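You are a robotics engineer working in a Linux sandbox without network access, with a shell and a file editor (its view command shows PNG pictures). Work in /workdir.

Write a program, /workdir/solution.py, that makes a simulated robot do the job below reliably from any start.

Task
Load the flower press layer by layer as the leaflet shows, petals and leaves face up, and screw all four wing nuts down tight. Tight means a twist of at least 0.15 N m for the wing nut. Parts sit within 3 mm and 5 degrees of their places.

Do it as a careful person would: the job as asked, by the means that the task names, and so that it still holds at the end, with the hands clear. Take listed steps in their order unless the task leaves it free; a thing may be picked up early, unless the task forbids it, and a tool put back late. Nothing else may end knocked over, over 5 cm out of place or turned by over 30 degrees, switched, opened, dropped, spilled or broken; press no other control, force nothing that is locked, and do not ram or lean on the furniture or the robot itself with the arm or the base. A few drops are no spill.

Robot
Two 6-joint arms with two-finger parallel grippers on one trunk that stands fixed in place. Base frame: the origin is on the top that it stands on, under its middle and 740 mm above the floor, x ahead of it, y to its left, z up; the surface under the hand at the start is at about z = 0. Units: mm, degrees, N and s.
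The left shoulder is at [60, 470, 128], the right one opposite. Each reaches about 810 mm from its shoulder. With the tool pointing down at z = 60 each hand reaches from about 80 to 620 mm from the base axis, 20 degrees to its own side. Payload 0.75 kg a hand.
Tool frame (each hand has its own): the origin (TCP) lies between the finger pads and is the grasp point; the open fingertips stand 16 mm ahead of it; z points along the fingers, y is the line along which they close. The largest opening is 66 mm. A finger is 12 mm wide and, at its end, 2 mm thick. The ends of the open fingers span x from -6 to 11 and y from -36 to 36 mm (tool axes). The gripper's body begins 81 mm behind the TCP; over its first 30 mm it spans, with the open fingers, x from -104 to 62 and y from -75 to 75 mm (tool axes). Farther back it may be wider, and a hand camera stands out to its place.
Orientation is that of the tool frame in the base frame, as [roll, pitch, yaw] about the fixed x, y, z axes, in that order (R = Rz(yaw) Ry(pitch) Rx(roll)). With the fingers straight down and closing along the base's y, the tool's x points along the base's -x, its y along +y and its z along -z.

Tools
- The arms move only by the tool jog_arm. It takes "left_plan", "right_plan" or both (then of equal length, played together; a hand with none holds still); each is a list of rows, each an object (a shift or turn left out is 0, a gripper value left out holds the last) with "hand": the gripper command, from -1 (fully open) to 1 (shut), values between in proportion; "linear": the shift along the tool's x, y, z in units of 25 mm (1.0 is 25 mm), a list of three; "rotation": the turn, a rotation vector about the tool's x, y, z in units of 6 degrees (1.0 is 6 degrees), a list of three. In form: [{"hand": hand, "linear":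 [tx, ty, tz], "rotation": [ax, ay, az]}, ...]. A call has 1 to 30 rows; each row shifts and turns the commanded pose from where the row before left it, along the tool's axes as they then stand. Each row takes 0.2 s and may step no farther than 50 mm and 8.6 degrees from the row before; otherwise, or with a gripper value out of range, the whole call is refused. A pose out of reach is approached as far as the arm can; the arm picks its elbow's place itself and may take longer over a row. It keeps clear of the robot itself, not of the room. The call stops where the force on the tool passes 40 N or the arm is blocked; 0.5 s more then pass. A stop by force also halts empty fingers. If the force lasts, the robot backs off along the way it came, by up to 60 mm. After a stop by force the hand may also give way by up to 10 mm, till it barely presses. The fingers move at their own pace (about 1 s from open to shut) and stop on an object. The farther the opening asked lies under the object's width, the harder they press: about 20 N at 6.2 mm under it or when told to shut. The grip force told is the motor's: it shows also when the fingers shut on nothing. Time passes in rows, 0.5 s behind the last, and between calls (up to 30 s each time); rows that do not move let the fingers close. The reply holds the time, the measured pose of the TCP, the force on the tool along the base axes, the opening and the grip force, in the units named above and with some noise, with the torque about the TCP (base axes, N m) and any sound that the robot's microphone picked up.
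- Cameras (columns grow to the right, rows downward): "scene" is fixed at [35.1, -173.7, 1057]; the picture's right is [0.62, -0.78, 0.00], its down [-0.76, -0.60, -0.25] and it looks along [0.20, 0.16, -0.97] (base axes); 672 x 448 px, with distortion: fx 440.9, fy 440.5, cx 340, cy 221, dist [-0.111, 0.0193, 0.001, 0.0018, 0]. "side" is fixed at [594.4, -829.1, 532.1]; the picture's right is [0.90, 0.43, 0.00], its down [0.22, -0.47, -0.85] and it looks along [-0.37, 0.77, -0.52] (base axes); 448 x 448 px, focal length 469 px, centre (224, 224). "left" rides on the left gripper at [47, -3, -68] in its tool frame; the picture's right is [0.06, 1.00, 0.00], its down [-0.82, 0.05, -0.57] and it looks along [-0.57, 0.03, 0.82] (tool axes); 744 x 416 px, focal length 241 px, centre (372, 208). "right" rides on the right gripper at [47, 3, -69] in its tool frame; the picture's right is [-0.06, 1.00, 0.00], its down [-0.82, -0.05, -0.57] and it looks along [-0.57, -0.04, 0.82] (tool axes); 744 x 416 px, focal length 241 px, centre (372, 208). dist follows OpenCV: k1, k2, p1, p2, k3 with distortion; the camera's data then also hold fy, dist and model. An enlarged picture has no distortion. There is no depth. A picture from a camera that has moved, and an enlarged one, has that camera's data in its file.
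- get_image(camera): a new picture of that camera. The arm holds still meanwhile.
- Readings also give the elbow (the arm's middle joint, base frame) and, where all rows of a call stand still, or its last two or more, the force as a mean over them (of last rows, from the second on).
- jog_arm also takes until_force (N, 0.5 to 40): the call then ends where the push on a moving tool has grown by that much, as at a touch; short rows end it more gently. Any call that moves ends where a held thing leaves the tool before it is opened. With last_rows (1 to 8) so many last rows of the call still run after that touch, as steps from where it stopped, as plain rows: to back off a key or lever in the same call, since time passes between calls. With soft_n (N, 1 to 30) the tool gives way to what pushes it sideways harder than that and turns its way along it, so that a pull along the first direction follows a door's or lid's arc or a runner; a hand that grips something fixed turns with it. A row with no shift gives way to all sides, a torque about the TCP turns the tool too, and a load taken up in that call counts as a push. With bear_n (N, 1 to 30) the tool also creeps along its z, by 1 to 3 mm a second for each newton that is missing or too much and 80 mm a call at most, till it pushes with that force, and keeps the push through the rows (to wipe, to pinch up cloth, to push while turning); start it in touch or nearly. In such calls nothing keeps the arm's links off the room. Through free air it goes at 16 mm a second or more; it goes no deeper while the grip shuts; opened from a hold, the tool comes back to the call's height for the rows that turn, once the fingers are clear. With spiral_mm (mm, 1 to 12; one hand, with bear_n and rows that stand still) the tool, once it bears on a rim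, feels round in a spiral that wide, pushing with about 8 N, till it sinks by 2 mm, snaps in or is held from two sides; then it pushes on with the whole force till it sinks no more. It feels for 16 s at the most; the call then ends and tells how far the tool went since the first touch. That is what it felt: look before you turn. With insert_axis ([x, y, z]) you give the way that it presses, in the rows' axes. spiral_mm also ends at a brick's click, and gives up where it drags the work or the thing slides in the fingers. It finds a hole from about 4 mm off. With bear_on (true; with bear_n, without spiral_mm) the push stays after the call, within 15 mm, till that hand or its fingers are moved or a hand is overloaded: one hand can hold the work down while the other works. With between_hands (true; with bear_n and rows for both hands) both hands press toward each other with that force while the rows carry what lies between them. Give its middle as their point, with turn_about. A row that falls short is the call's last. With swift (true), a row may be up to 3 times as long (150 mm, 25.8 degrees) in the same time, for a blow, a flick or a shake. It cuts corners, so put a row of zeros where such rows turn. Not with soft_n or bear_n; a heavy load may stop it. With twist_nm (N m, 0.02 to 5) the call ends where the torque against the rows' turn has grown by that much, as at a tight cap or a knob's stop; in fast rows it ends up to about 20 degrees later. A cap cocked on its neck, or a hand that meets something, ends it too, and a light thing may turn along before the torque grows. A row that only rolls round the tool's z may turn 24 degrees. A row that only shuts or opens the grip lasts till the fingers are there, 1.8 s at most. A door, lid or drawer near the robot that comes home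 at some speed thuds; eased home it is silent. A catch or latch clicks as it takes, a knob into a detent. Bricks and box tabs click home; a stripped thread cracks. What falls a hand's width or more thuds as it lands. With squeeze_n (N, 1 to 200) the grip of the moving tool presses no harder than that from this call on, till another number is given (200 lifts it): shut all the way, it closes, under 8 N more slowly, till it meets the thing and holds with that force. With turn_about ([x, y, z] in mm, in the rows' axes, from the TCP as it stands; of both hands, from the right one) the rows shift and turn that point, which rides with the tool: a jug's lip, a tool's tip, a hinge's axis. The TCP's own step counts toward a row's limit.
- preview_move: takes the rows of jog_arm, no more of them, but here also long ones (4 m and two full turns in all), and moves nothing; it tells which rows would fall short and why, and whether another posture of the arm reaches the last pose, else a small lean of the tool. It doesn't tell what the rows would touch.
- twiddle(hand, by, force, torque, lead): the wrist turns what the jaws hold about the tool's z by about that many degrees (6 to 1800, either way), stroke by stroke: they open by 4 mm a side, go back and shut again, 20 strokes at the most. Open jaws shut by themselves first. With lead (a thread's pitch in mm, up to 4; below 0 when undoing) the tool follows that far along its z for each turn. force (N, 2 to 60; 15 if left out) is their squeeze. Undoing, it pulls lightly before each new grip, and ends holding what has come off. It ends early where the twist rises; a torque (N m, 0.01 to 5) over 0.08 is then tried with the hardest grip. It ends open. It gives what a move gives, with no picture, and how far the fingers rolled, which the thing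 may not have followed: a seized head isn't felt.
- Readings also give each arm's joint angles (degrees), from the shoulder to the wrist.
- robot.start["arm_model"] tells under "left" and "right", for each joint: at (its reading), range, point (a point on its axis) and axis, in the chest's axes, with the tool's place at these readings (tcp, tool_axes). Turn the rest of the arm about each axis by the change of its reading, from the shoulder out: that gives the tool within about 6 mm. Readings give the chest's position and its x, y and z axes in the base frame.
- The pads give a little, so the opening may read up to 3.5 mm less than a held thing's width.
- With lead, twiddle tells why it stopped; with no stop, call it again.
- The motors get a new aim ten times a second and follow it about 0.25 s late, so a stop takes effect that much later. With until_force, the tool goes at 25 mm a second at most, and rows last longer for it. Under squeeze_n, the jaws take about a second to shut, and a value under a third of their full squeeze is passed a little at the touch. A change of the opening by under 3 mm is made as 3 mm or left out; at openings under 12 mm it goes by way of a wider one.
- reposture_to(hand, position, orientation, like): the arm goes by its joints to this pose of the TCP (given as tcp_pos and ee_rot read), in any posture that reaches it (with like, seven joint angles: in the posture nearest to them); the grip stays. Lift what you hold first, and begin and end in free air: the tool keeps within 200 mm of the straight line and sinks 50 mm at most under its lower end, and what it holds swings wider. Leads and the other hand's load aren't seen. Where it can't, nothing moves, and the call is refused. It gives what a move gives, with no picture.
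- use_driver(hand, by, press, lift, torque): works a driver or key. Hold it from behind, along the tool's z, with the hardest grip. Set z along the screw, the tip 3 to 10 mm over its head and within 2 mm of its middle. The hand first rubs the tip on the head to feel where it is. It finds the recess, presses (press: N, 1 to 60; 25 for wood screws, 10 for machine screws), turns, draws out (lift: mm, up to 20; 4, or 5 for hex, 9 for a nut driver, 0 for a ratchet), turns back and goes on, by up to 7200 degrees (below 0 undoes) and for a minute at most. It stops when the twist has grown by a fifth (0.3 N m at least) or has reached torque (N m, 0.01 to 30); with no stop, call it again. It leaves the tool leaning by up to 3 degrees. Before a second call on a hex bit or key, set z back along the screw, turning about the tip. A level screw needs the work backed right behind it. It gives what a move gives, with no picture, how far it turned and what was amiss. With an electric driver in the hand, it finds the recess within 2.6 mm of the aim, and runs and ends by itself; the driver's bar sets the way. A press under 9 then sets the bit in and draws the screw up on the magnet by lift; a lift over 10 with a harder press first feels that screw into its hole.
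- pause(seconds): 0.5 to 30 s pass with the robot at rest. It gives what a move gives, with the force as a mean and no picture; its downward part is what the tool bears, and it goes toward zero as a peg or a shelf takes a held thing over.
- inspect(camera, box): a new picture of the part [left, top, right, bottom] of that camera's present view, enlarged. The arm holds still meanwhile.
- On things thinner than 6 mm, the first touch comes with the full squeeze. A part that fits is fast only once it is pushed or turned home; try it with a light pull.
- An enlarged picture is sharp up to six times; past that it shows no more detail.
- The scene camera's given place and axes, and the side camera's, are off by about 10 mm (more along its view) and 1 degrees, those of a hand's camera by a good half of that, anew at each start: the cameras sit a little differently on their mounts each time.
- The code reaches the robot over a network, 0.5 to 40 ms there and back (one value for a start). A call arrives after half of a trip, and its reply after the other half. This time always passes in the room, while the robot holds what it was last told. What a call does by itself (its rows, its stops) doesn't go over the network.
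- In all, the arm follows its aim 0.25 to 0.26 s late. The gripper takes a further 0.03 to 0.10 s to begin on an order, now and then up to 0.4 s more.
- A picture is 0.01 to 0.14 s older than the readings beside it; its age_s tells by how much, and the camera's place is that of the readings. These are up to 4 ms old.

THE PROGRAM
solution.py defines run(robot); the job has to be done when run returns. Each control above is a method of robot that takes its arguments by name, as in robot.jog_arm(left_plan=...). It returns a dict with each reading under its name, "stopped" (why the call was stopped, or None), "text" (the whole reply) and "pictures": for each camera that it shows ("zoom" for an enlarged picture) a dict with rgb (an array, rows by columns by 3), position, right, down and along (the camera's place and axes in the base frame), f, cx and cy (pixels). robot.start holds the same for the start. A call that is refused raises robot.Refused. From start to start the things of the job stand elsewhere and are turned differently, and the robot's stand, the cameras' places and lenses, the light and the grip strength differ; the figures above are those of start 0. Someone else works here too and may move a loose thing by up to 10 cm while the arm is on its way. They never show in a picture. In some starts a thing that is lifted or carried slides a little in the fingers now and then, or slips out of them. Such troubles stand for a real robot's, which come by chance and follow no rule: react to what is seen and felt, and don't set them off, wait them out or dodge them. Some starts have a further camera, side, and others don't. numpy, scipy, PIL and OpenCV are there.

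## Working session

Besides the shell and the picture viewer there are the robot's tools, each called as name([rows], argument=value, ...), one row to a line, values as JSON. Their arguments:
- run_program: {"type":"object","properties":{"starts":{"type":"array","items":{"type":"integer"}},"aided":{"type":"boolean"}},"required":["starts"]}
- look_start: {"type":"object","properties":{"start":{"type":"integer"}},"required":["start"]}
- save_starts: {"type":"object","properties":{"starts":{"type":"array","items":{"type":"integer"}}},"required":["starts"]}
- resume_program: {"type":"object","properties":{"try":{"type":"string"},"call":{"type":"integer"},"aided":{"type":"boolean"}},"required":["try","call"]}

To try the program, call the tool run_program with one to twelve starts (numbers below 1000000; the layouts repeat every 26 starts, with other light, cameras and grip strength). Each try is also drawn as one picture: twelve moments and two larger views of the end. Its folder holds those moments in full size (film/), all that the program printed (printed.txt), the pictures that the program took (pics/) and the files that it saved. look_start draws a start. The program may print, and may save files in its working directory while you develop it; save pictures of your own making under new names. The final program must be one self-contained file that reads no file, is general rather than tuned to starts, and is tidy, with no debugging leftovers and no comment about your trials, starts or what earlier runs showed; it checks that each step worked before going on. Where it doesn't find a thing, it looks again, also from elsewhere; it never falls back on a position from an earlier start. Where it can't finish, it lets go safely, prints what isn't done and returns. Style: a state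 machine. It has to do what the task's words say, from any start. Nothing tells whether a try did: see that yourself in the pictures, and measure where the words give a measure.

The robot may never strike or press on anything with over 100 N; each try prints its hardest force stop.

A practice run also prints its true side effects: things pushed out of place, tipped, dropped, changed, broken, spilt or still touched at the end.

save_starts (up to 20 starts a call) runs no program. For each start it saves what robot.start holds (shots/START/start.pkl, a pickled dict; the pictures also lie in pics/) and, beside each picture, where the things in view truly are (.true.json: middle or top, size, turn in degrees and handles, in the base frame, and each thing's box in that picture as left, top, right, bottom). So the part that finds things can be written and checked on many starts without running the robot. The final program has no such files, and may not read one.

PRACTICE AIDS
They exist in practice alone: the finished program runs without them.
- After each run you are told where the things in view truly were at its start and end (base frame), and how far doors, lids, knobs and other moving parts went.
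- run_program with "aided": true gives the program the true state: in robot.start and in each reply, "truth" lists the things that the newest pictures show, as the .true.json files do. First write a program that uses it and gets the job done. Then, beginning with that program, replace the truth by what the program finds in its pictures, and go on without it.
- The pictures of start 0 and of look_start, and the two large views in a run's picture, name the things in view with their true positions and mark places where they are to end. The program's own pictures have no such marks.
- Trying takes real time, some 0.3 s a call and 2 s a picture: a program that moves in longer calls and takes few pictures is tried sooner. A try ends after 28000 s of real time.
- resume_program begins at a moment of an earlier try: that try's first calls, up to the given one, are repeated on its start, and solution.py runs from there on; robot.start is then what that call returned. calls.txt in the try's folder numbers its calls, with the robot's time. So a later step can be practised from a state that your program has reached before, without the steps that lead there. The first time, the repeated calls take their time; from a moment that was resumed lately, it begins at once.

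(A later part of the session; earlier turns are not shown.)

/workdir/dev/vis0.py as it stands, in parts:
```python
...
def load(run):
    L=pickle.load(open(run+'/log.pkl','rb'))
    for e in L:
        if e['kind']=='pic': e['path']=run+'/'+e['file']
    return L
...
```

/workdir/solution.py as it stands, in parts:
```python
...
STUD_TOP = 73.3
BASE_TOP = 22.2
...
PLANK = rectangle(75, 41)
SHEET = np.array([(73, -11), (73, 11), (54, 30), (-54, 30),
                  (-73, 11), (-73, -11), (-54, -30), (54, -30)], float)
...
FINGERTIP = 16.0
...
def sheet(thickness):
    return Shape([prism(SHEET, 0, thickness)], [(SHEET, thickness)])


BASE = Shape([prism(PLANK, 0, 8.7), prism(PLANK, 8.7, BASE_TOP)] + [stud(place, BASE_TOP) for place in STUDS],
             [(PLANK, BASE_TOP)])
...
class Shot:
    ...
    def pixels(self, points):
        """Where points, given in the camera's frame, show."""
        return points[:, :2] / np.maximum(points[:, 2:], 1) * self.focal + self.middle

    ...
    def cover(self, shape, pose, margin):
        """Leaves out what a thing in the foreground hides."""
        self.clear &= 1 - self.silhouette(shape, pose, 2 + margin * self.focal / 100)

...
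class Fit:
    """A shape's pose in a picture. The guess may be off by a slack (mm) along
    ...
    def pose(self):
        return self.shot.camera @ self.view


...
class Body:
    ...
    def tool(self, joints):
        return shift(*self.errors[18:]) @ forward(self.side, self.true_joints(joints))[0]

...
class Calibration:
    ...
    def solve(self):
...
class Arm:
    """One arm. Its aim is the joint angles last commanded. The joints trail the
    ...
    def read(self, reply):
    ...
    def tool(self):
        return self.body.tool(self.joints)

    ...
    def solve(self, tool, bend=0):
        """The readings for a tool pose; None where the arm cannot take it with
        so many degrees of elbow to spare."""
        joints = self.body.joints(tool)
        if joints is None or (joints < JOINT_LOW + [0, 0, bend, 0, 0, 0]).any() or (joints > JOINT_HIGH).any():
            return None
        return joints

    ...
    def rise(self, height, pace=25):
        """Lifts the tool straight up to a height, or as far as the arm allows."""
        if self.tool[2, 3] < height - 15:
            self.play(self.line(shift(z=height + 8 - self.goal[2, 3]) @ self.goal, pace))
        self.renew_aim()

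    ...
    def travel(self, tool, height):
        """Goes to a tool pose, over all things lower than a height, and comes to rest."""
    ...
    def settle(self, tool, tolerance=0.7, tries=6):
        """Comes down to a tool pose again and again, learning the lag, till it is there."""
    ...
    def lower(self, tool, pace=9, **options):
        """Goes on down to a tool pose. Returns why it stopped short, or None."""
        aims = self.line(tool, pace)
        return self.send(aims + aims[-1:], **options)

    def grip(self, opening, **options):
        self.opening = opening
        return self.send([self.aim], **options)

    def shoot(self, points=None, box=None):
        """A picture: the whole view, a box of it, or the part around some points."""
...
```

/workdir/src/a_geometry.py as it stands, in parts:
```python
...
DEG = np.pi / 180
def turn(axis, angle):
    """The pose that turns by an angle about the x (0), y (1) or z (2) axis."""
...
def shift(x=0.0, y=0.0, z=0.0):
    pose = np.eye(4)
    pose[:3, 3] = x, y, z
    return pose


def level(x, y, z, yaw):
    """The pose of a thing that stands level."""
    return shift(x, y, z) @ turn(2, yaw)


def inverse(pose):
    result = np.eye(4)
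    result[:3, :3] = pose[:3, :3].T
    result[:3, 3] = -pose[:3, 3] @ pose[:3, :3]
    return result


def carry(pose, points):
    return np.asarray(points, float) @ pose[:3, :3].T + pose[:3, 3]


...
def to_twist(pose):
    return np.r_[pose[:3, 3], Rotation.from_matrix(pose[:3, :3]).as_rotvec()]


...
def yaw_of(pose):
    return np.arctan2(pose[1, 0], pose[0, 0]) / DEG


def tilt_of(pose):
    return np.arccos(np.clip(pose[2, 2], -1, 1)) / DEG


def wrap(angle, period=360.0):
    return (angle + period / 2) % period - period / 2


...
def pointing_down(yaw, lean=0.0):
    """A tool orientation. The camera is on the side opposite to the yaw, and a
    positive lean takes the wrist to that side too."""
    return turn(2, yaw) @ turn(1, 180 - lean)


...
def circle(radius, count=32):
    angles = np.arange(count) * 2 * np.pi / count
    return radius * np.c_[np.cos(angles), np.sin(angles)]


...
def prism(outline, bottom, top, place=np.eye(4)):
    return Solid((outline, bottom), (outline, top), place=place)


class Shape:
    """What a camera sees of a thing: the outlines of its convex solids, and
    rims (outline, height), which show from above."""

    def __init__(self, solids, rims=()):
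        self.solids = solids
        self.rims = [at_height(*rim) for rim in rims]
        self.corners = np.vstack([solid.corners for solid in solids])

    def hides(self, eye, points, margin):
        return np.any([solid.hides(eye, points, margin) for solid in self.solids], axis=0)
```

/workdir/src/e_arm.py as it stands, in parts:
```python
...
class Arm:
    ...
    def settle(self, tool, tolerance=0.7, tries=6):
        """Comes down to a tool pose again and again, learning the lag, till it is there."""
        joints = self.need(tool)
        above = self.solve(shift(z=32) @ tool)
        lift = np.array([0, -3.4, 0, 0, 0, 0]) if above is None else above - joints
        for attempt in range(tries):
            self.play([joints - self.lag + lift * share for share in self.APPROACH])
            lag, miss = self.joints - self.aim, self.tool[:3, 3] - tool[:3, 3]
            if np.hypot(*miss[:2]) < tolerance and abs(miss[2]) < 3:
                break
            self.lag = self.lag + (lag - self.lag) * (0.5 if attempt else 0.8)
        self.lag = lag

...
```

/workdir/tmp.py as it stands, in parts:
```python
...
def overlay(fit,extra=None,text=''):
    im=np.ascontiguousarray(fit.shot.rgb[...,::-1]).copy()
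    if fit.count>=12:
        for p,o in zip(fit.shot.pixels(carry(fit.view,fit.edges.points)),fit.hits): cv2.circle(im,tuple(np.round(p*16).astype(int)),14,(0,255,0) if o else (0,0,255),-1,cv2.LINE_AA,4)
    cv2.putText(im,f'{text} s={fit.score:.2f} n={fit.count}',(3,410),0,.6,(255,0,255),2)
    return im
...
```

View /workdir/v/a.png

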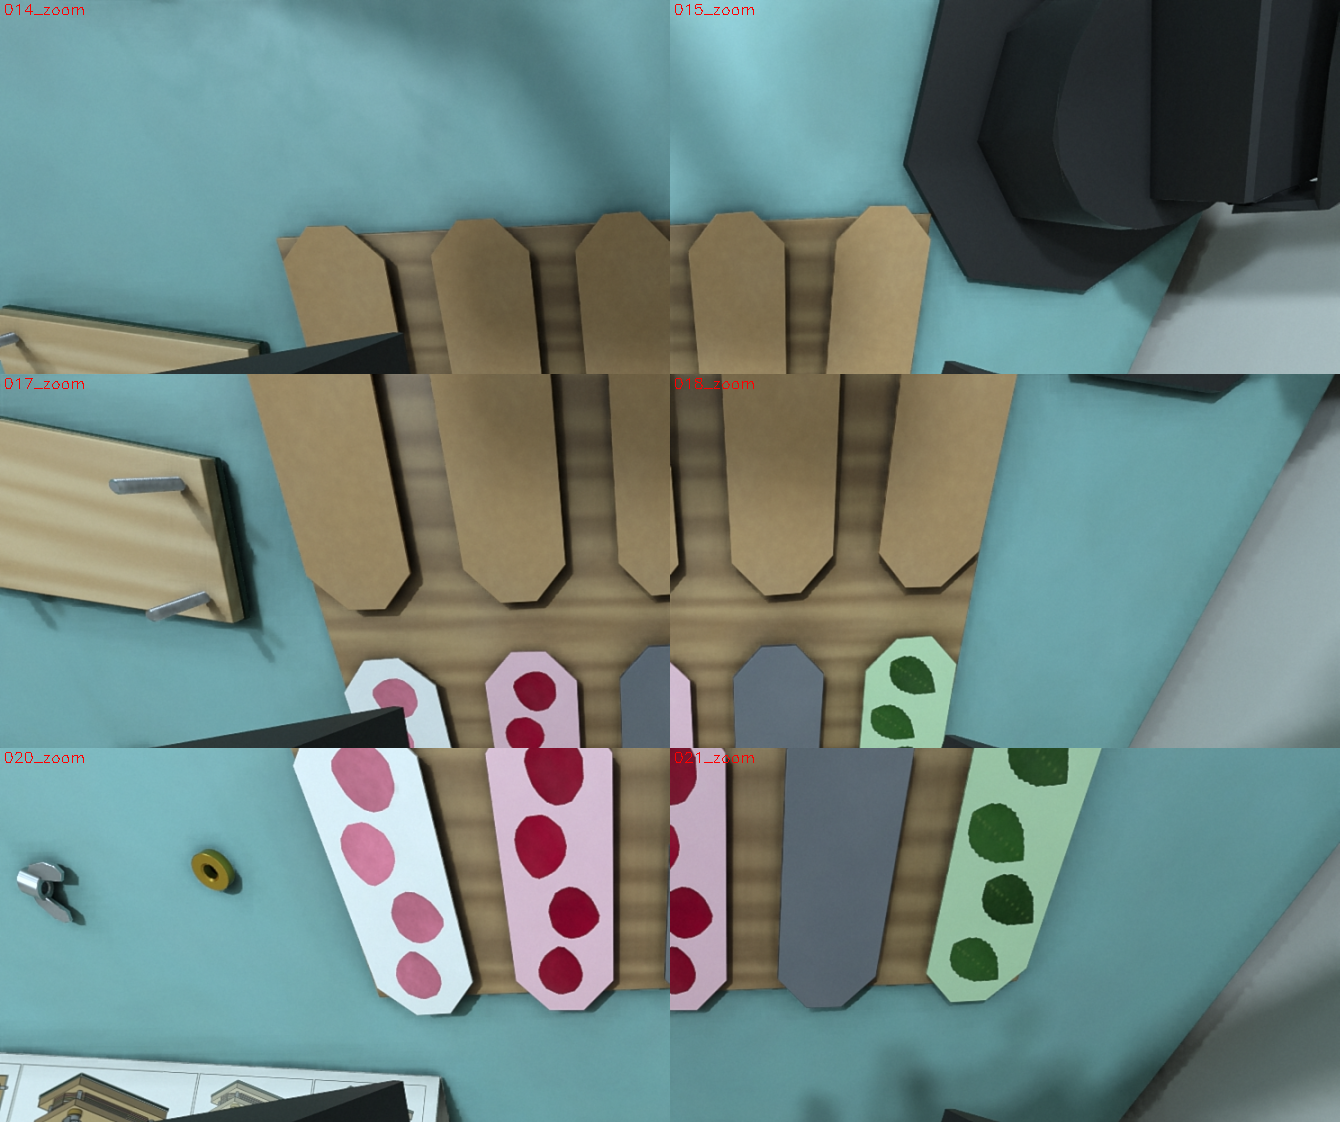

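View /workdir/v/b.png

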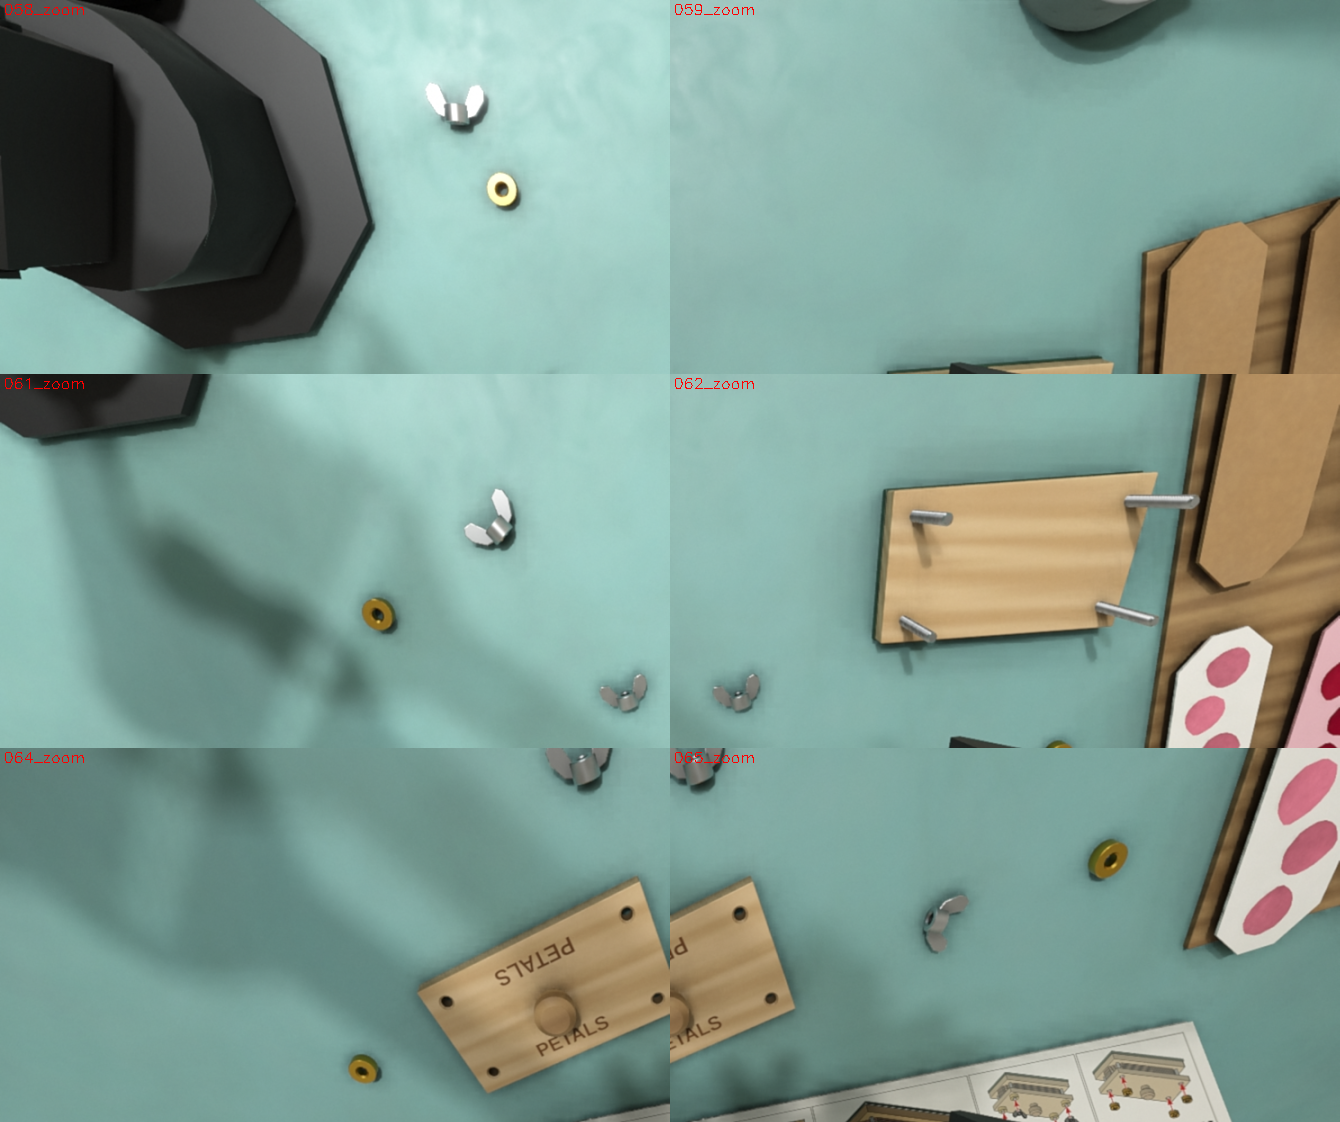

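```bash
cd /workdir; head -12 runs/016_start9/calls.txt | cut -c1-200; tail -3 runs/016_start9/calls.txt | cut -c1-200; python3 - <<'E'
import pickle
L=pickle.load(open('v/lay.pkl','rb'))
for t in L[9]: print(t)
d=pickle.load(open('runs/016_start9/data.pkl','rb'))
import numpy as np
np.set_printoptions(precision=2,suppress=True,linewidth=200)
print(d['place']);print({h:b['errors'] for h,b in d['bodies'].items()})
s=pickle.load(open('shots/9/start.pkl','rb')); print(s.keys()); print(s['arm_model']['right'])
E
```

```text
1 0.1 s get_image
2 0.1 s get_image
3 0.8 s reposture_to
4 5.5 s jog_arm
5 6.3 s reposture_to
6 11.0 s jog_arm
7 12.1 s jog_arm
8 12.2 s inspect
9 13.3 s jog_arm
10 17.2 s jog_arm
11 17.3 s inspect
12 17.3 s inspect
69 139.9 s inspect
70 141.1 s jog_arm
71 147.4 s jog_arm
{'name': 'press base', 'centre': [279.0, -42.0, 37.0], 'size': [152.0, 84.0, 73.0], 'yaw': 86.0, 'tilt': 0, 'foot_top_z': [0.0, 73.0], 'box': [0, 0, 254, 78]}
{'name': 'press card', 'centre': [237.0, 100.0, 18.0], 'size': [146.0, 60.0, 3.0], 'yaw': 7.0, 'tilt': 0, 'foot_top_z': [16.0, 19.0], 'box': [288, 0, 361, 70]}
{'name': 'blotter', 'centre': [398.0, 215.0, 17.0], 'size': [146.0, 60.0, 2.0], 'yaw': 7.0, 'tilt': 0, 'foot_top_z': [16.0, 18.0], 'box': [393, 98, 451, 215]}
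{'name': 'press card', 'centre': [224.0, 189.0, 18.0], 'size': [146.0, 60.0, 3.0], 'yaw': 8.0, 'tilt': 0, 'foot_top_z': [16.0, 19.0], 'box': [395, 0, 465, 65]}
{'name': 'blotter', 'centre': [372.0, 393.0, 17.0], 'size': [146.0, 60.0, 2.0], 'yaw': 10.0, 'tilt': 0, 'foot_top_z': [16.0, 18.0], 'box': [535, 88, 611, 185]}
{'name': 'press card', 'centre': [211.0, 278.0, 18.0], 'size': [146.0, 60.0, 3.0], 'yaw': 10.0, 'tilt': 0, 'foot_top_z': [16.0, 19.0], 'box': [492, 0, 567, 61]}
{'name': 'blotter', 'centre': [411.0, 125.0, 17.0], 'size': [146.0, 60.0, 2.0], 'yaw': 10.0, 'tilt': 0, 'foot_top_z': [16.0, 18.0], 'box': [309, 102, 372, 219]}
{'name': 'press card', 'centre': [198.0, 367.0, 18.0], 'size': [146.0, 60.0, 3.0], 'yaw': 7.0, 'tilt': 0, 'foot_top_z': [16.0, 19.0], 'box': [584, 0, 663, 56]}
{'name': 'press pad', 'centre': [385.0, 304.0, 19.0], 'size': [146.0, 60.0, 5.0], 'yaw': 8.0, 'tilt': 0, 'foot_top_z': [16.0, 21.0], 'box': [461, 93, 533, 206]}
{'name': 'top board', 'centre': [456.0, -251.0, 19.0], 'size': [150.0, 82.0, 38.0], 'yaw': -74.0, 'tilt': 0, 'foot_top_z': [0.0, 38.0], 'box': [0, 129, 92, 189]}
{'name': 'collar', 'centre': [96.0, -283.0, 5.0], 'size': [18.0, 18.0, 9.0], 'yaw': 150.0, 'tilt': 0, 'foot_top_z': [0.0, 9.0]}
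{'name': 'collar', 'centre': [418.0, 23.0, 5.0], 'size': [18.0, 18.0, 9.0], 'yaw': -57.0, 'tilt': 0, 'foot_top_z': [0.0, 9.0]}
{'name': 'collar', 'centre': [269.0, -362.0, 5.0], 'size': [18.0, 18.0, 9.0], 'yaw': -107.0, 'tilt': 0, 'foot_top_z': [0.0, 9.0]}
{'name': 'collar', 'centre': [485.0, -392.0, 5.0], 'size': [18.0, 18.0, 9.0], 'yaw': 99.0, 'tilt': 0, 'foot_top_z': [0.0, 9.0]}
{'name': 'wing nut', 'centre': [438.0, -73.0, 7.0], 'size': [33.0, 14.0, 19.0], 'yaw': 159.0, 'tilt': 90, 'foot_top_z': [0.0, 14.0]}
{'name': 'wing nut', 'centre': [339.0, -213.0, 7.0], 'size': [33.0, 14.0, 19.0], 'yaw': -79.0, 'tilt': 90, 'foot_top_z': [0.0, 14.0]}
[[  0.05  -1.     0.   273.93]
 [  1.     0.05   0.   -39.17]
 [  0.     0.     1.     0.  ]
 [  0.     0.     0.     1.  ]]
{'left': array([-0.59,  0.32, -0.04,  0.  ,  3.42,  2.53,  0.  , -0.01, -0.06, -0.41, -0.24, -0.  , -0.08,  4.45,  3.8 , -0.01, -0.  , -0.01, -0.  ,  2.11,  0.3 ]), 'right': array([-0.61, -0.48,  0.54,  3.9 , -1.05,  2.99,  0.  ,  0.02,  0.05, -0.16,  0.2 , -0.  , -1.83,  2.25,  3.18,  0.01, -0.  ,  0.01,  0.  , -2.11,  0.44])}
dict_keys(['stopped', 'text', 't', 'left_tcp_pos', 'left_ee_rot', 'left_wrist_force', 'left_torque', 'left_finger_gap', 'left_grip_force', 'left_joint angles', 'left_elbow', 'right_tcp_pos', 'right_ee_rot', 'right_wrist_force', 'right_torque', 'right_finger_gap', 'right_grip_force', 'right_joint angles', 'right_elbow', 'chest position', 'chest axes', 'pictures', 'arm_model'])
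{'at': [51.43, 13.43, 0.0, 74.42, -0.03, 93.02, 51.17], 'range': [[-175.0, 175.0], [-104.0, 70.0], [0.0, 0.0], [2.0, 178.0], [-175.0, 175.0], [-105.0, 126.0], [-175.0, 175.0]], 'point': [[60.0, -470.0, -48.0], [60.0, -470.0, 0.0], [60.0, -470.0, 0.0], [139.6, -370.2, 278.0], [264.2, -213.9, 285.5], [326.4, -135.8, 289.2], [325.5, -137.1, 184.5]], 'axis': [[0.0, 0.0, 1.0], [-0.7819, 0.6234, 0.0], [0.0, 0.0, 0.0], [-0.7819, 0.6234, 0.0], [0.623, 0.7814, 0.0374], [-0.7819, 0.6234, -0.0005], [-0.0092, -0.0122, -0.9999]], 'slides': [False, False, False, False, False, False, False], 'tcp': [324.7, -138.3, 89.5], 'tool_axes': [[-1.0, -0.0038, 0.0084], [-0.0039, 0.9999, -0.0122], [-0.0084, -0.0122, -0.9999]]}
```

```bash
cd /workdir; cat > dev/h.py <<'E'
import pickle,os,sys,time,glob
np.set_printoptions(precision=2,suppress=True,linewidth=200)
def D(t): return t*[1,1,1,1/DEG,1/DEG,1/DEG]
class Proxy:
    """counts calls, keeps newest truth"""
    def __init__(s,r,n=0): s.r=r; s.n=n; s.start=r.start; s.Refused=r.Refused; s.truth=r.start.get('truth'); s.t=r.start.get('t',0); s.last=None
    def __getattr__(s,k):
        f=getattr(s.r,k)
        def g(**a):
            s.n+=1; x=f(**a); s.t=x.get('t',s.t); s.last=x
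            if x.get('truth') is not None and x.get('pictures'): s.truth=x['truth']
            if x.get('stopped'): print(f'   [{s.n}] {k} stopped:',x['stopped'][:150])
            if x.get('sound') or 'ound' in x['text'].replace('round','').replace('found',''): print(f'   [{s.n}] sound:',[l for l in x['text'].split('\n') if 'ound' in l])
            return x
        return g
def _named(): return {id(v):k for k,v in globals().items() if isinstance(v,Shape) or (isinstance(v,type) and v.__module__==Shape.__module__)}
def dump(obj,path):
    N=_named()
    class P(pickle.Pickler):
        def persistent_id(s,o):
            if isinstance(o,Proxy): return 'ROBOT'
            return N.get(id(o))
    with open(path,'wb') as f: P(f,4).dump(obj)
def load(path,robot=None):
    class U(pickle.Unpickler):
        def persistent_load(s,k): return robot if k=='ROBOT' else globals()[k]
    return U(open(path,'rb')).load()
def overlay(fit,text=''):
    im=np.ascontiguousarray(fit.shot.rgb[...,::-1]).copy()
    if fit.count>=12:
        for p,o in zip(fit.shot.pixels(carry(fit.view,fit.edges.points)),fit.hits): cv2.circle(im,tuple(np.round(p*16).astype(int)),14,(0,255,0) if o else (0,0,255),-1,cv2.LINE_AA,4)
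    cv2.putText(im,f'{text} s={fit.score:.2f} n={fit.count}',(3,410),0,.6,(255,0,255),2)
    return im
def P6(T): return '(%.1f %.1f %.1f y%.1f t%.1f)'%(*T[:3,3],yaw_of(T),tilt_of(T))
def keep(robot,fit,text):
    os.makedirs('ov',exist_ok=True); cv2.imwrite(f'ov/{robot.n:04d}_{text}.jpg',overlay(fit,text))
    print(f'  [{robot.n}] {text} s={fit.score:.2f} n={fit.count} {P6(fit.pose)}')
def true_of(robot,name,pose):
    c=[t for t in robot.truth or [] if name in t['name']]
    if not c: return None
    t=min(c,key=lambda t:np.hypot(*(np.array(t['centre'][:2])-pose[:2,3])))
    return {k:v for k,v in t.items() if k not in('box','size')}
E
python3 - <<'E'
import re
s=open('/workdir/src/a_geometry.py').read()
s=s.replace('''    """What a camera sees of a thing: the outlines of its convex solids, and
    rims (outline, height), which show from above."""

    def __init__(self, solids, rims=()):
        self.solids = solids
''','''    """What a camera sees of a thing: the outlines of its convex solids, and
    rims (outline, height), which show from above. Screens hide what lies
    behind them, but their own edges do not count."""

    def __init__(self, solids, rims=(), screens=()):
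        self.solids, self.screens = solids, list(screens)
''').replace('for solid in self.solids], axis=0)','for solid in self.solids + self.screens], axis=0)')
open('/workdir/src/a_geometry.py','w').write(s)
E
cat > dev/p1.py <<'E'
def restore(robot):
    d=pickle.load(open('/workdir/runs/016_start9/data.pkl','rb'))
    arms={s:Arm(robot,s) for s in('left','right')}
    for h,a in arms.items(): a.body.errors=d['bodies'][h]['errors']; a.body.given_mount=d['bodies'][h]['given_mount']
    return arms,d['place']
def loaded(h):
    if h<=BASE_TOP+.1: return BASE
    return Shape(BASE.solids,[(PLANK,BASE_TOP)],[prism(SHEET*[1.01,1.03],BASE_TOP,h)])
def spot(robot,a,shape,pose,slack,text,doubt=(4,3,1,4),yaw=4,cover=None,margin=12):
    pts=carry(pose,shape.corners); pts=np.vstack([pts+[x,y,0] for x in(-margin,margin) for y in(-margin,margin)])
    s=a.shoot(pts)
    if cover: s.cover(*cover,2)
    f=Fit(s,shape,pose,slack,yaw,doubt); keep(robot,f,text); return f
def flat(T,z): return level(T[0,3],T[1,3],z,yaw_of(T))
def run(robot):
    robot=Proxy(robot,71); arms,B=restore(robot); a=arms['left']
    S=[(3,237,100,7),(2,398,215,7),(3,224,189,8),(2,372,393,10),(3,211,278,10),(2,411,125,10),(3,198,367,7),(5,385,304,8)]
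    h=BASE_TOP
    yaws=[y for y in(yaw_of(B),yaw_of(B)+180) if a.solve(level(*B[:2,3],90,0)@pointing_down(y)) is not None]; print(yaws)
    py=yaws[0]
    def over(z): return level(*B[:2,3],z,0)@pointing_down(py+wrap(yaw_of(B)-py,180))
    a.travel(over(95),130)
    for k,(t,x,y,yaw) in enumerate(S):
        f=spot(robot,a,loaded(h),B,4,'base',(3,2,.7,2),2); B=f.pose
        sh=sheet(t); P=level(x,y,16,yaw); G=shift(z=14)@pointing_down(0)
        a.travel(shift(z=60)@P@G,125)
        f=spot(robot,a,sh,P,10,'high'); P=flat(f.pose,f.pose[2,3])
        for i in range(4):
            a.settle(shift(z=16)@P@G,1.0); f=spot(robot,a,sh,P,2,'low',(2,2,1,2),2); P=flat(f.pose,f.pose[2,3])
            e=carry(inverse(P),a.tool[:3,3]); print('   off',e)
            if abs(e[1])<1.2: break
        a.lower(P@G); print('   at',carry(inverse(P),a.tool[:3,3]))
        a.grip(0,squeeze_n=5); print('   gap',a.gap)
        H=inverse(a.tool)@P
        a.travel(shift(z=90)@over(0)@inverse(G)@G,125) if False else None
        T=over(STUD_TOP+8+14); a.travel(T,120)
        for i in range(3):
            f=spot(robot,a,sh,a.tool@H,3,'held',(2,1.5,2,2),2); H=inverse(a.tool)@f.pose; print('   H',D(to_twist(G@H)))
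            goal=B@shift(z=STUD_TOP+7); goal=goal if abs(wrap(yaw_of(goal)-yaw_of(f.pose)))<90 else goal@turn(2,180)
            e=D(to_twist(inverse(goal)@f.pose)); print('   miss',e)
            if i and abs(e[0])+abs(e[1])+.6*abs(e[5])<1.3: break
            a.settle(goal@inverse(H),.6)
        a.lower(goal@shift(z=-17)@inverse(H)); print('   in',D(to_twist(inverse(goal)@a.tool@H)),a.force)
        f=spot(robot,a,sh,a.tool@H,3,'in',(2,1.5,2,2),2); print('   H',D(to_twist(G@inverse(a.tool)@f.pose)))
        tip=carry(inverse(H),[0,0,FINGERTIP])[2]
        a.lower(goal@shift(z=-(STUD_TOP+7)+h+max(0,-tip)+1.5)@inverse(H)); print('   down',D(to_twist(inverse(goal)@a.tool@H))+[0,0,STUD_TOP+7-h,0,0,0],'tip',tip,a.force)
        a.grip(66); a.rise(110); a.travel(over(95),95)
        f=spot(robot,a,sh,B@shift(z=h),3,'laid',(2,1,1,2),2); print('   rel',D(to_twist(inverse(B@shift(z=h))@f.pose)),robot.t); h+=t
        dump(dict(arms=arms,B=B,h=h),f'state_{robot.n}.pkl')
    a.travel(shift(290,520,260)@pointing_down(0),200); dump(dict(arms=arms,B=B,h=h),f'state_{robot.n}.pkl'); print(robot.n)
E
cat src/[a-e]_*.py dev/h.py dev/p1.py > solution.py
```

```text
(no output)
```

resume_program(try="016_start9", call=71, aided=true)

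```text
start 9: the program crashed; ended at 192 s after 26 calls; force stops 0; side effects: press card is still touched; picture: runs/017_start9/film.png
truly, at the start (base frame, mm): press base middle [279.0, -42.0, 37.0], turned 86.0 degrees; press card middle [237.0, 100.0, 18.0], turned 7.0 degrees; blotter middle [398.0, 215.0, 17.0], turned 7.0 degrees; press card middle [224.0, 189.0, 18.0], turned 8.0 degrees; blotter middle [372.0, 393.0, 17.0], turned 10.0 degrees; press card middle [211.0, 278.0, 18.0], turned 10.0 degrees; blotter middle [411.0, 125.0, 17.0], turned 10.0 degrees; press card middle [198.0, 367.0, 18.0], turned 7.0 degrees; press pad middle [385.0, 304.0, 19.0], turned 8.0 degrees; top board middle [456.0, -251.0, 19.0], turned -74.0 degrees; collar middle [96.0, -283.0, 5.0], turned 150.0 degrees; collar middle [418.0, 23.0, 5.0], turned -57.0 degrees; collar middle [269.0, -362.0, 5.0], turned -107.0 degrees; collar middle [485.0, -392.0, 5.0], turned 99.0 degrees; wing nut middle [438.0, -73.0, 7.0], turned 159.0 degrees; wing nut middle [339.0, -213.0, 7.0], turned -79.0 degrees
truly, at the end (base frame, mm): press base middle [279.0, -42.0, 37.0], turned 86.0 degrees; press card middle [278.0, -49.0, 80.0], turned 86.0 degrees; blotter middle [398.0, 215.0, 17.0], turned 7.0 degrees; press card middle [224.0, 189.0, 18.0], turned 8.0 degrees; blotter middle [372.0, 393.0, 17.0], turned 10.0 degrees; press card middle [211.0, 278.0, 18.0], turned 10.0 degrees; blotter middle [411.0, 125.0, 17.0], turned 10.0 degrees; press card middle [198.0, 367.0, 18.0], turned 7.0 degrees; press pad middle [385.0, 304.0, 19.0], turned 8.0 degrees; top board middle [456.0, -251.0, 19.0], turned -74.0 degrees; collar middle [96.0, -283.0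, 5.0], turned 150.0 degrees; collar middle [418.0, 23.0, 5.0], turned -57.0 degrees; collar middle [269.0, -362.0, 5.0], turned -107.0 degrees; collar middle [485.0, -392.0, 5.0], turned 99.0 degrees; wing nut middle [438.0, -73.0, 7.0], turned 159.0 degrees; wing nut middle [339.0, -213.0, 7.0], turned -79.0 degrees
[np.float64(87.02354718477869), np.float64(267.0235471847787)]
  [78] base s=0.97 n=291 (273.6 -39.5 0.0 y87.0 t0.3)
  [82] high s=0.88 n=443 (235.8 103.7 16.4 y7.3 t0.1)
  [84] low s=0.87 n=458 (236.0 103.7 16.4 y7.3 t0.2)
   off [-1.22  0.05 31.62]
   at [-0.4   0.04 13.41]
   gap 59.5
  [90] held s=0.83 n=355 (274.9 -37.6 72.5 y86.5 t1.4)
   H [ 0.25 -0.17  0.69  0.5   2.   -0.28]
   miss [ 2.1  -0.82 -7.85  0.64  1.16 -0.56]
  [97] held s=0.83 n=350 (273.2 -37.9 78.8 y87.1 t4.0)
   H [ 1.58 -0.1   0.4  -0.23  6.28 -0.25]
   miss [ 1.7   0.92 -1.51 -0.63  4.08  0.03]
Traceback (most recent call last):
  File "solution.py", line 755, in run
    a.settle(goal@inverse(H),.6)
    ~~~~~~~~^^^^^^^^^^^^^^^^^^^^
  File "solution.py", line 629, in settle
    joints = self.need(tool)
  File "solution.py", line 544, in need
    raise Trouble(f"the {self.side} arm cannot reach {np.rint(tool[:3, 3])}")
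<run_path>.Trouble: the left arm cannot reach [274. -43.  94.]
```

```bash
cd /workdir; python3 - <<'E'
s=open('src/e_arm.py').read()
s=s.replace('''        lift = np.array([0, -3.4, 0, 0, 0, 0]) if above is None else above - joints
''','''        lift = np.zeros(6) if above is None else above - joints
        lift[1] = min(lift[1], -2.5)
''')
open('src/e_arm.py','w').write(s)
s=open('dev/p1.py').read()
s=s[:s.index('def run')]+'''
def pinch(point,yaw,lean,depth): return shift(*point)@pointing_down(yaw,lean)@shift(-4,0,depth-FINGERTIP)
def run(robot):
    robot=Proxy(robot,71); arms,B=restore(robot); a=arms['left']
    S=[(3,237,100,7),(2,398,215,7),(3,224,189,8),(2,372,393,10),(3,211,278,10),(2,411,125,10),(3,198,367,7),(5,385,304,8)]
    h=BASE_TOP; lean=-22
    def over(z): return flat(B,z)@pinch((0,0,0),0,lean,3.5)
    print(a.solve(over(90)),a.solve(over(25)))
    a.travel(over(100),130)
    for k,(t,x,y,yaw) in enumerate(S):
        f=spot(robot,a,loaded(h),B,4,'base',(3,2,.7,2),2); B=f.pose
        sh=sheet(t); P=level(x,y,16,yaw+(0 if x<300 else 180)); G=pinch((0,0,t/2),0,lean,3.5)
        if a.solve(P@G) is None: P=P@turn(2,180)
        print(a.solve(P@G))
        a.travel(shift(z=60)@P@G,125)
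        f=spot(robot,a,sh,P,10,'high'); P=flat(f.pose,f.pose[2,3])
        for i in range(4):
            a.settle(shift(z=16)@P@G,1.0); f=spot(robot,a,sh,P,2,'low',(2,2,1,2),2); P=flat(f.pose,f.pose[2,3])
            e=carry(inverse(P),a.tool[:3,3])-G[:3,3]; print('   off',e)
            if abs(e[1])<1.2: break
        a.lower(P@G); print('   at',carry(inverse(P),a.tool[:3,3])-G[:3,3])
        a.grip(0,squeeze_n=5); print('   gap',a.gap)
        H=inverse(a.tool)@P
        a.travel(over(STUD_TOP+28),120)
        for i in range(3):
            f=spot(robot,a,sh,a.tool@H,3,'held',(2,1.5,2,2),2); H=inverse(a.tool)@f.pose; print('   H',D(to_twist(G@H)))
            goal=flat(B,B[2,3]+STUD_TOP+8)
            e=D(to_twist(inverse(goal)@f.pose)); print('   miss',e)
            if i and abs(e[0])+abs(e[1])+.6*abs(e[5])<1.3: break
            a.settle(goal@inverse(H),.6)
        a.lower(goal@shift(z=-18)@inverse(H)); print('   in',D(to_twist(inverse(goal)@a.tool@H)),a.force)
        f=spot(robot,a,sh,a.tool@H,3,'in',(2,1.5,2,2),2); print('   H',D(to_twist(G@inverse(a.tool)@f.pose)))
        tip=carry(inverse(H),[[-1,0,FINGERTIP],[8.8,0,FINGERTIP]])[:,2].min()
        a.lower(goal@shift(z=-(STUD_TOP+8)+h+max(0,-tip)+1.5)@inverse(H)); print('   down',D(to_twist(inverse(goal)@a.tool@H))+[0,0,STUD_TOP+8-h,0,0,0],'tip',tip,a.force)
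        a.grip(66); a.rise(110); a.travel(over(100),100)
        f=spot(robot,a,sh,B@shift(z=h),3,'laid',(2,1,1,2),2); print('   rel',D(to_twist(inverse(B@shift(z=h))@f.pose)),robot.t); h+=t
        dump(dict(arms=arms,B=B,h=h),f'state_{robot.n}.pkl')
    a.travel(shift(290,520,260)@pointing_down(0),200); dump(dict(arms=arms,B=B,h=h),f'state_{robot.n}.pkl'); print(robot.n)
'''
open('dev/p1.py','w').write(s)
E
cat src/[a-e]_*.py dev/h.py dev/p1.py > solution.py
```

```text
(no output)
```

resume_program(try="016_start9", call=71, aided=true)

```text
start 9: the program ran to its end; ended at 557 s after 229 calls; force stops 0; side effects: none; picture: runs/018_start9/film.png
truly, at the start (base frame, mm): press base middle [279.0, -42.0, 37.0], turned 86.0 degrees; press card middle [237.0, 100.0, 18.0], turned 7.0 degrees; blotter middle [398.0, 215.0, 17.0], turned 7.0 degrees; press card middle [224.0, 189.0, 18.0], turned 8.0 degrees; blotter middle [372.0, 393.0, 17.0], turned 10.0 degrees; press card middle [211.0, 278.0, 18.0], turned 10.0 degrees; blotter middle [411.0, 125.0, 17.0], turned 10.0 degrees; press card middle [198.0, 367.0, 18.0], turned 7.0 degrees; press pad middle [385.0, 304.0, 19.0], turned 8.0 degrees; top board middle [456.0, -251.0, 19.0], turned -74.0 degrees; collar middle [96.0, -283.0, 5.0], turned 150.0 degrees; collar middle [418.0, 23.0, 5.0], turned -57.0 degrees; collar middle [269.0, -362.0, 5.0], turned -107.0 degrees; collar middle [485.0, -392.0, 5.0], turned 99.0 degrees; wing nut middle [438.0, -73.0, 7.0], turned 159.0 degrees; wing nut middle [339.0, -213.0, 7.0], turned -79.0 degrees
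truly, at the end (base frame, mm): press base middle [279.0, -42.0, 37.0], turned 86.0 degrees; press card middle [277.0, -42.0, 23.0], turned 86.0 degrees; blotter middle [277.0, -43.0, 26.0], turned -93.0 degrees; press card middle [278.0, -43.0, 28.0], turned 87.0 degrees; blotter middle [278.0, -43.0, 31.0], turned -93.0 degrees; press card middle [277.0, -43.0, 34.0], turned 87.0 degrees; blotter middle [278.0, -44.0, 36.0], turned -92.0 degrees; press card middle [279.0, -43.0, 39.0], turned 90.0 degrees; press pad middle [278.0, -43.0, 43.0], turned -94.0 degrees; top board middle [456.0, -251.0, 19.0], turned -74.0 degrees; collar middle [96.0, -283.0, 5.0], turned 150.0 degrees; collar middle [418.0, 23.0, 5.0], turned -57.0 degrees; collar middle [269.0, -362.0, 5.0], turned -107.0 degrees; collar middle [485.0, -392.0, 5.0], turned 99.0 degrees; wing nut middle [438.0, -73.0, 7.0], turned 159.0 degrees; wing nut middle [339.0, -213.0, 7.0], turned -79.0 degrees
] held s=0.99 n=377 (272.9 -39.2 81.7 y87.1 t0.3)
   H [-1.66  0.    1.38  0.46 -1.5  -0.06]
   miss [-0.33  0.76  0.73  0.07  0.3   0.11]
   in [  0.14   0.53 -18.23   0.03  -0.01  -0.05] [ 1.2 -2.4  4.6]
  [229] in s=1.00 n=380 (273.0 -38.4 62.6 y87.0 t0.1)
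   H [-1.62 -0.05  1.41  0.48 -1.43 -0.05]
   down [-0.58  0.03  6.22  0.07  0.03  0.03] tip -5.62826002682147 [ 0.1 -2.3  4.5]
  [234] laid s=1.00 n=474 (273.4 -39.1 35.2 y87.1 t0.3)
   rel [-0.14  0.33  0.34  0.18  0.1   0.05] 431.7
  [235] base s=0.98 n=380 (273.2 -38.9 -0.3 y87.0 t0.2)
[ 23.87  -4.94 141.7   12.26  59.33  20.23]
  [239] high s=0.99 n=426 (187.9 369.9 16.5 y7.3 t0.4)
  [242] low s=1.00 n=435 (187.3 369.8 16.4 y7.2 t0.3)
   off [ 0.6  -0.69 16.52]
   at [-0.7   0.13 -0.  ]
   gap 59.5
  [248] held s=0.34 n=375 (276.8 -40.1 101.0 y84.6 t1.1)
   H [-2.   -3.12  0.1   0.08 -0.85 -2.56]
   miss [-0.96 -3.66 20.08 -0.18 -1.05 -2.36]
  [255] held s=0.37 n=387 (272.9 -36.5 80.0 y85.4 t2.1)
   H [ 1.62 -3.61  0.58  0.53 -2.98 -3.98]
   miss [ 2.44  0.44 -0.91  0.41 -2.06 -1.57]
  [259] held s=0.36 n=331 (272.2 -40.1 80.2 y86.5 t1.0)
   H [ 0.1  -3.43  0.41  0.82 -3.79 -4.34]
   miss [-1.19  0.93 -0.79  0.46 -0.89 -0.47]
   in [ -0.42   0.58 -16.9   -0.03   0.09   0.1 ] [ 1.8 -1.7  4.3]
  [262] in s=0.42 n=334 (269.8 -37.9 63.7 y85.7 t0.2)
   H [ 1.31 -0.89  0.68  1.14 -3.95 -5.7 ]
   down [-3.41  0.05 14.26 -0.08  0.93  0.11] tip -4.274667294457725 [-1.   1.3  7.7]
  [267] laid s=0.44 n=473 (272.0 -38.7 37.2 y89.2 t0.0)
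   rel [ 0.31  1.27  0.35 -0.09  0.2   2.22] 486.3
  [268] base s=0.72 n=385 (273.6 -38.8 -0.2 y87.0 t0.2)
[  37.12    4.68  129.03  -28.57   29.89 -115.68]
  [273] high s=1.00 n=443 (375.3 307.8 15.1 y-171.3 t0.3)
  [278] low s=1.00 n=437 (375.1 307.6 15.0 y-171.4 t0.4)
   off [ 1.45 -0.16 16.01]
   at [-0.   -0.19  0.52]
   gap 59.5
  [285] held s=0.99 n=377 (274.5 -38.6 100.1 y87.8 t1.5)
   H [-0.24  0.04  0.43 -0.48  1.14  0.19]
   miss [ 0.22 -0.9  18.96 -0.91  1.14  0.77]
  [290] held s=1.00 n=382 (273.7 -39.4 81.6 y87.3 t0.3)
   H [-0.31  0.06  0.43 -0.55  1.    0.16]
   miss [-0.56 -0.07  0.48 -0.16 -0.22  0.29]
   in [  0.07   0.54 -17.82  -0.02  -0.24  -0.06] [-0.2 -1.4  3.1]
  [292] in s=0.84 n=377 (272.1 -45.4 61.9 y86.8 t6.8)
   H [-7.21  0.11 -0.41 -0.35 -5.62  0.01]
   down [-0.71  0.19  5.   -0.14  0.01 -0.2 ] tip -2.984472442182966 [ 1.  -1.1  4.7]
  [297] laid s=0.99 n=450 (272.9 -39.7 39.9 y86.7 t1.0)
   rel [-0.86  0.77 -0.15 -0.27 -0.9  -0.34] 546.9
300
```

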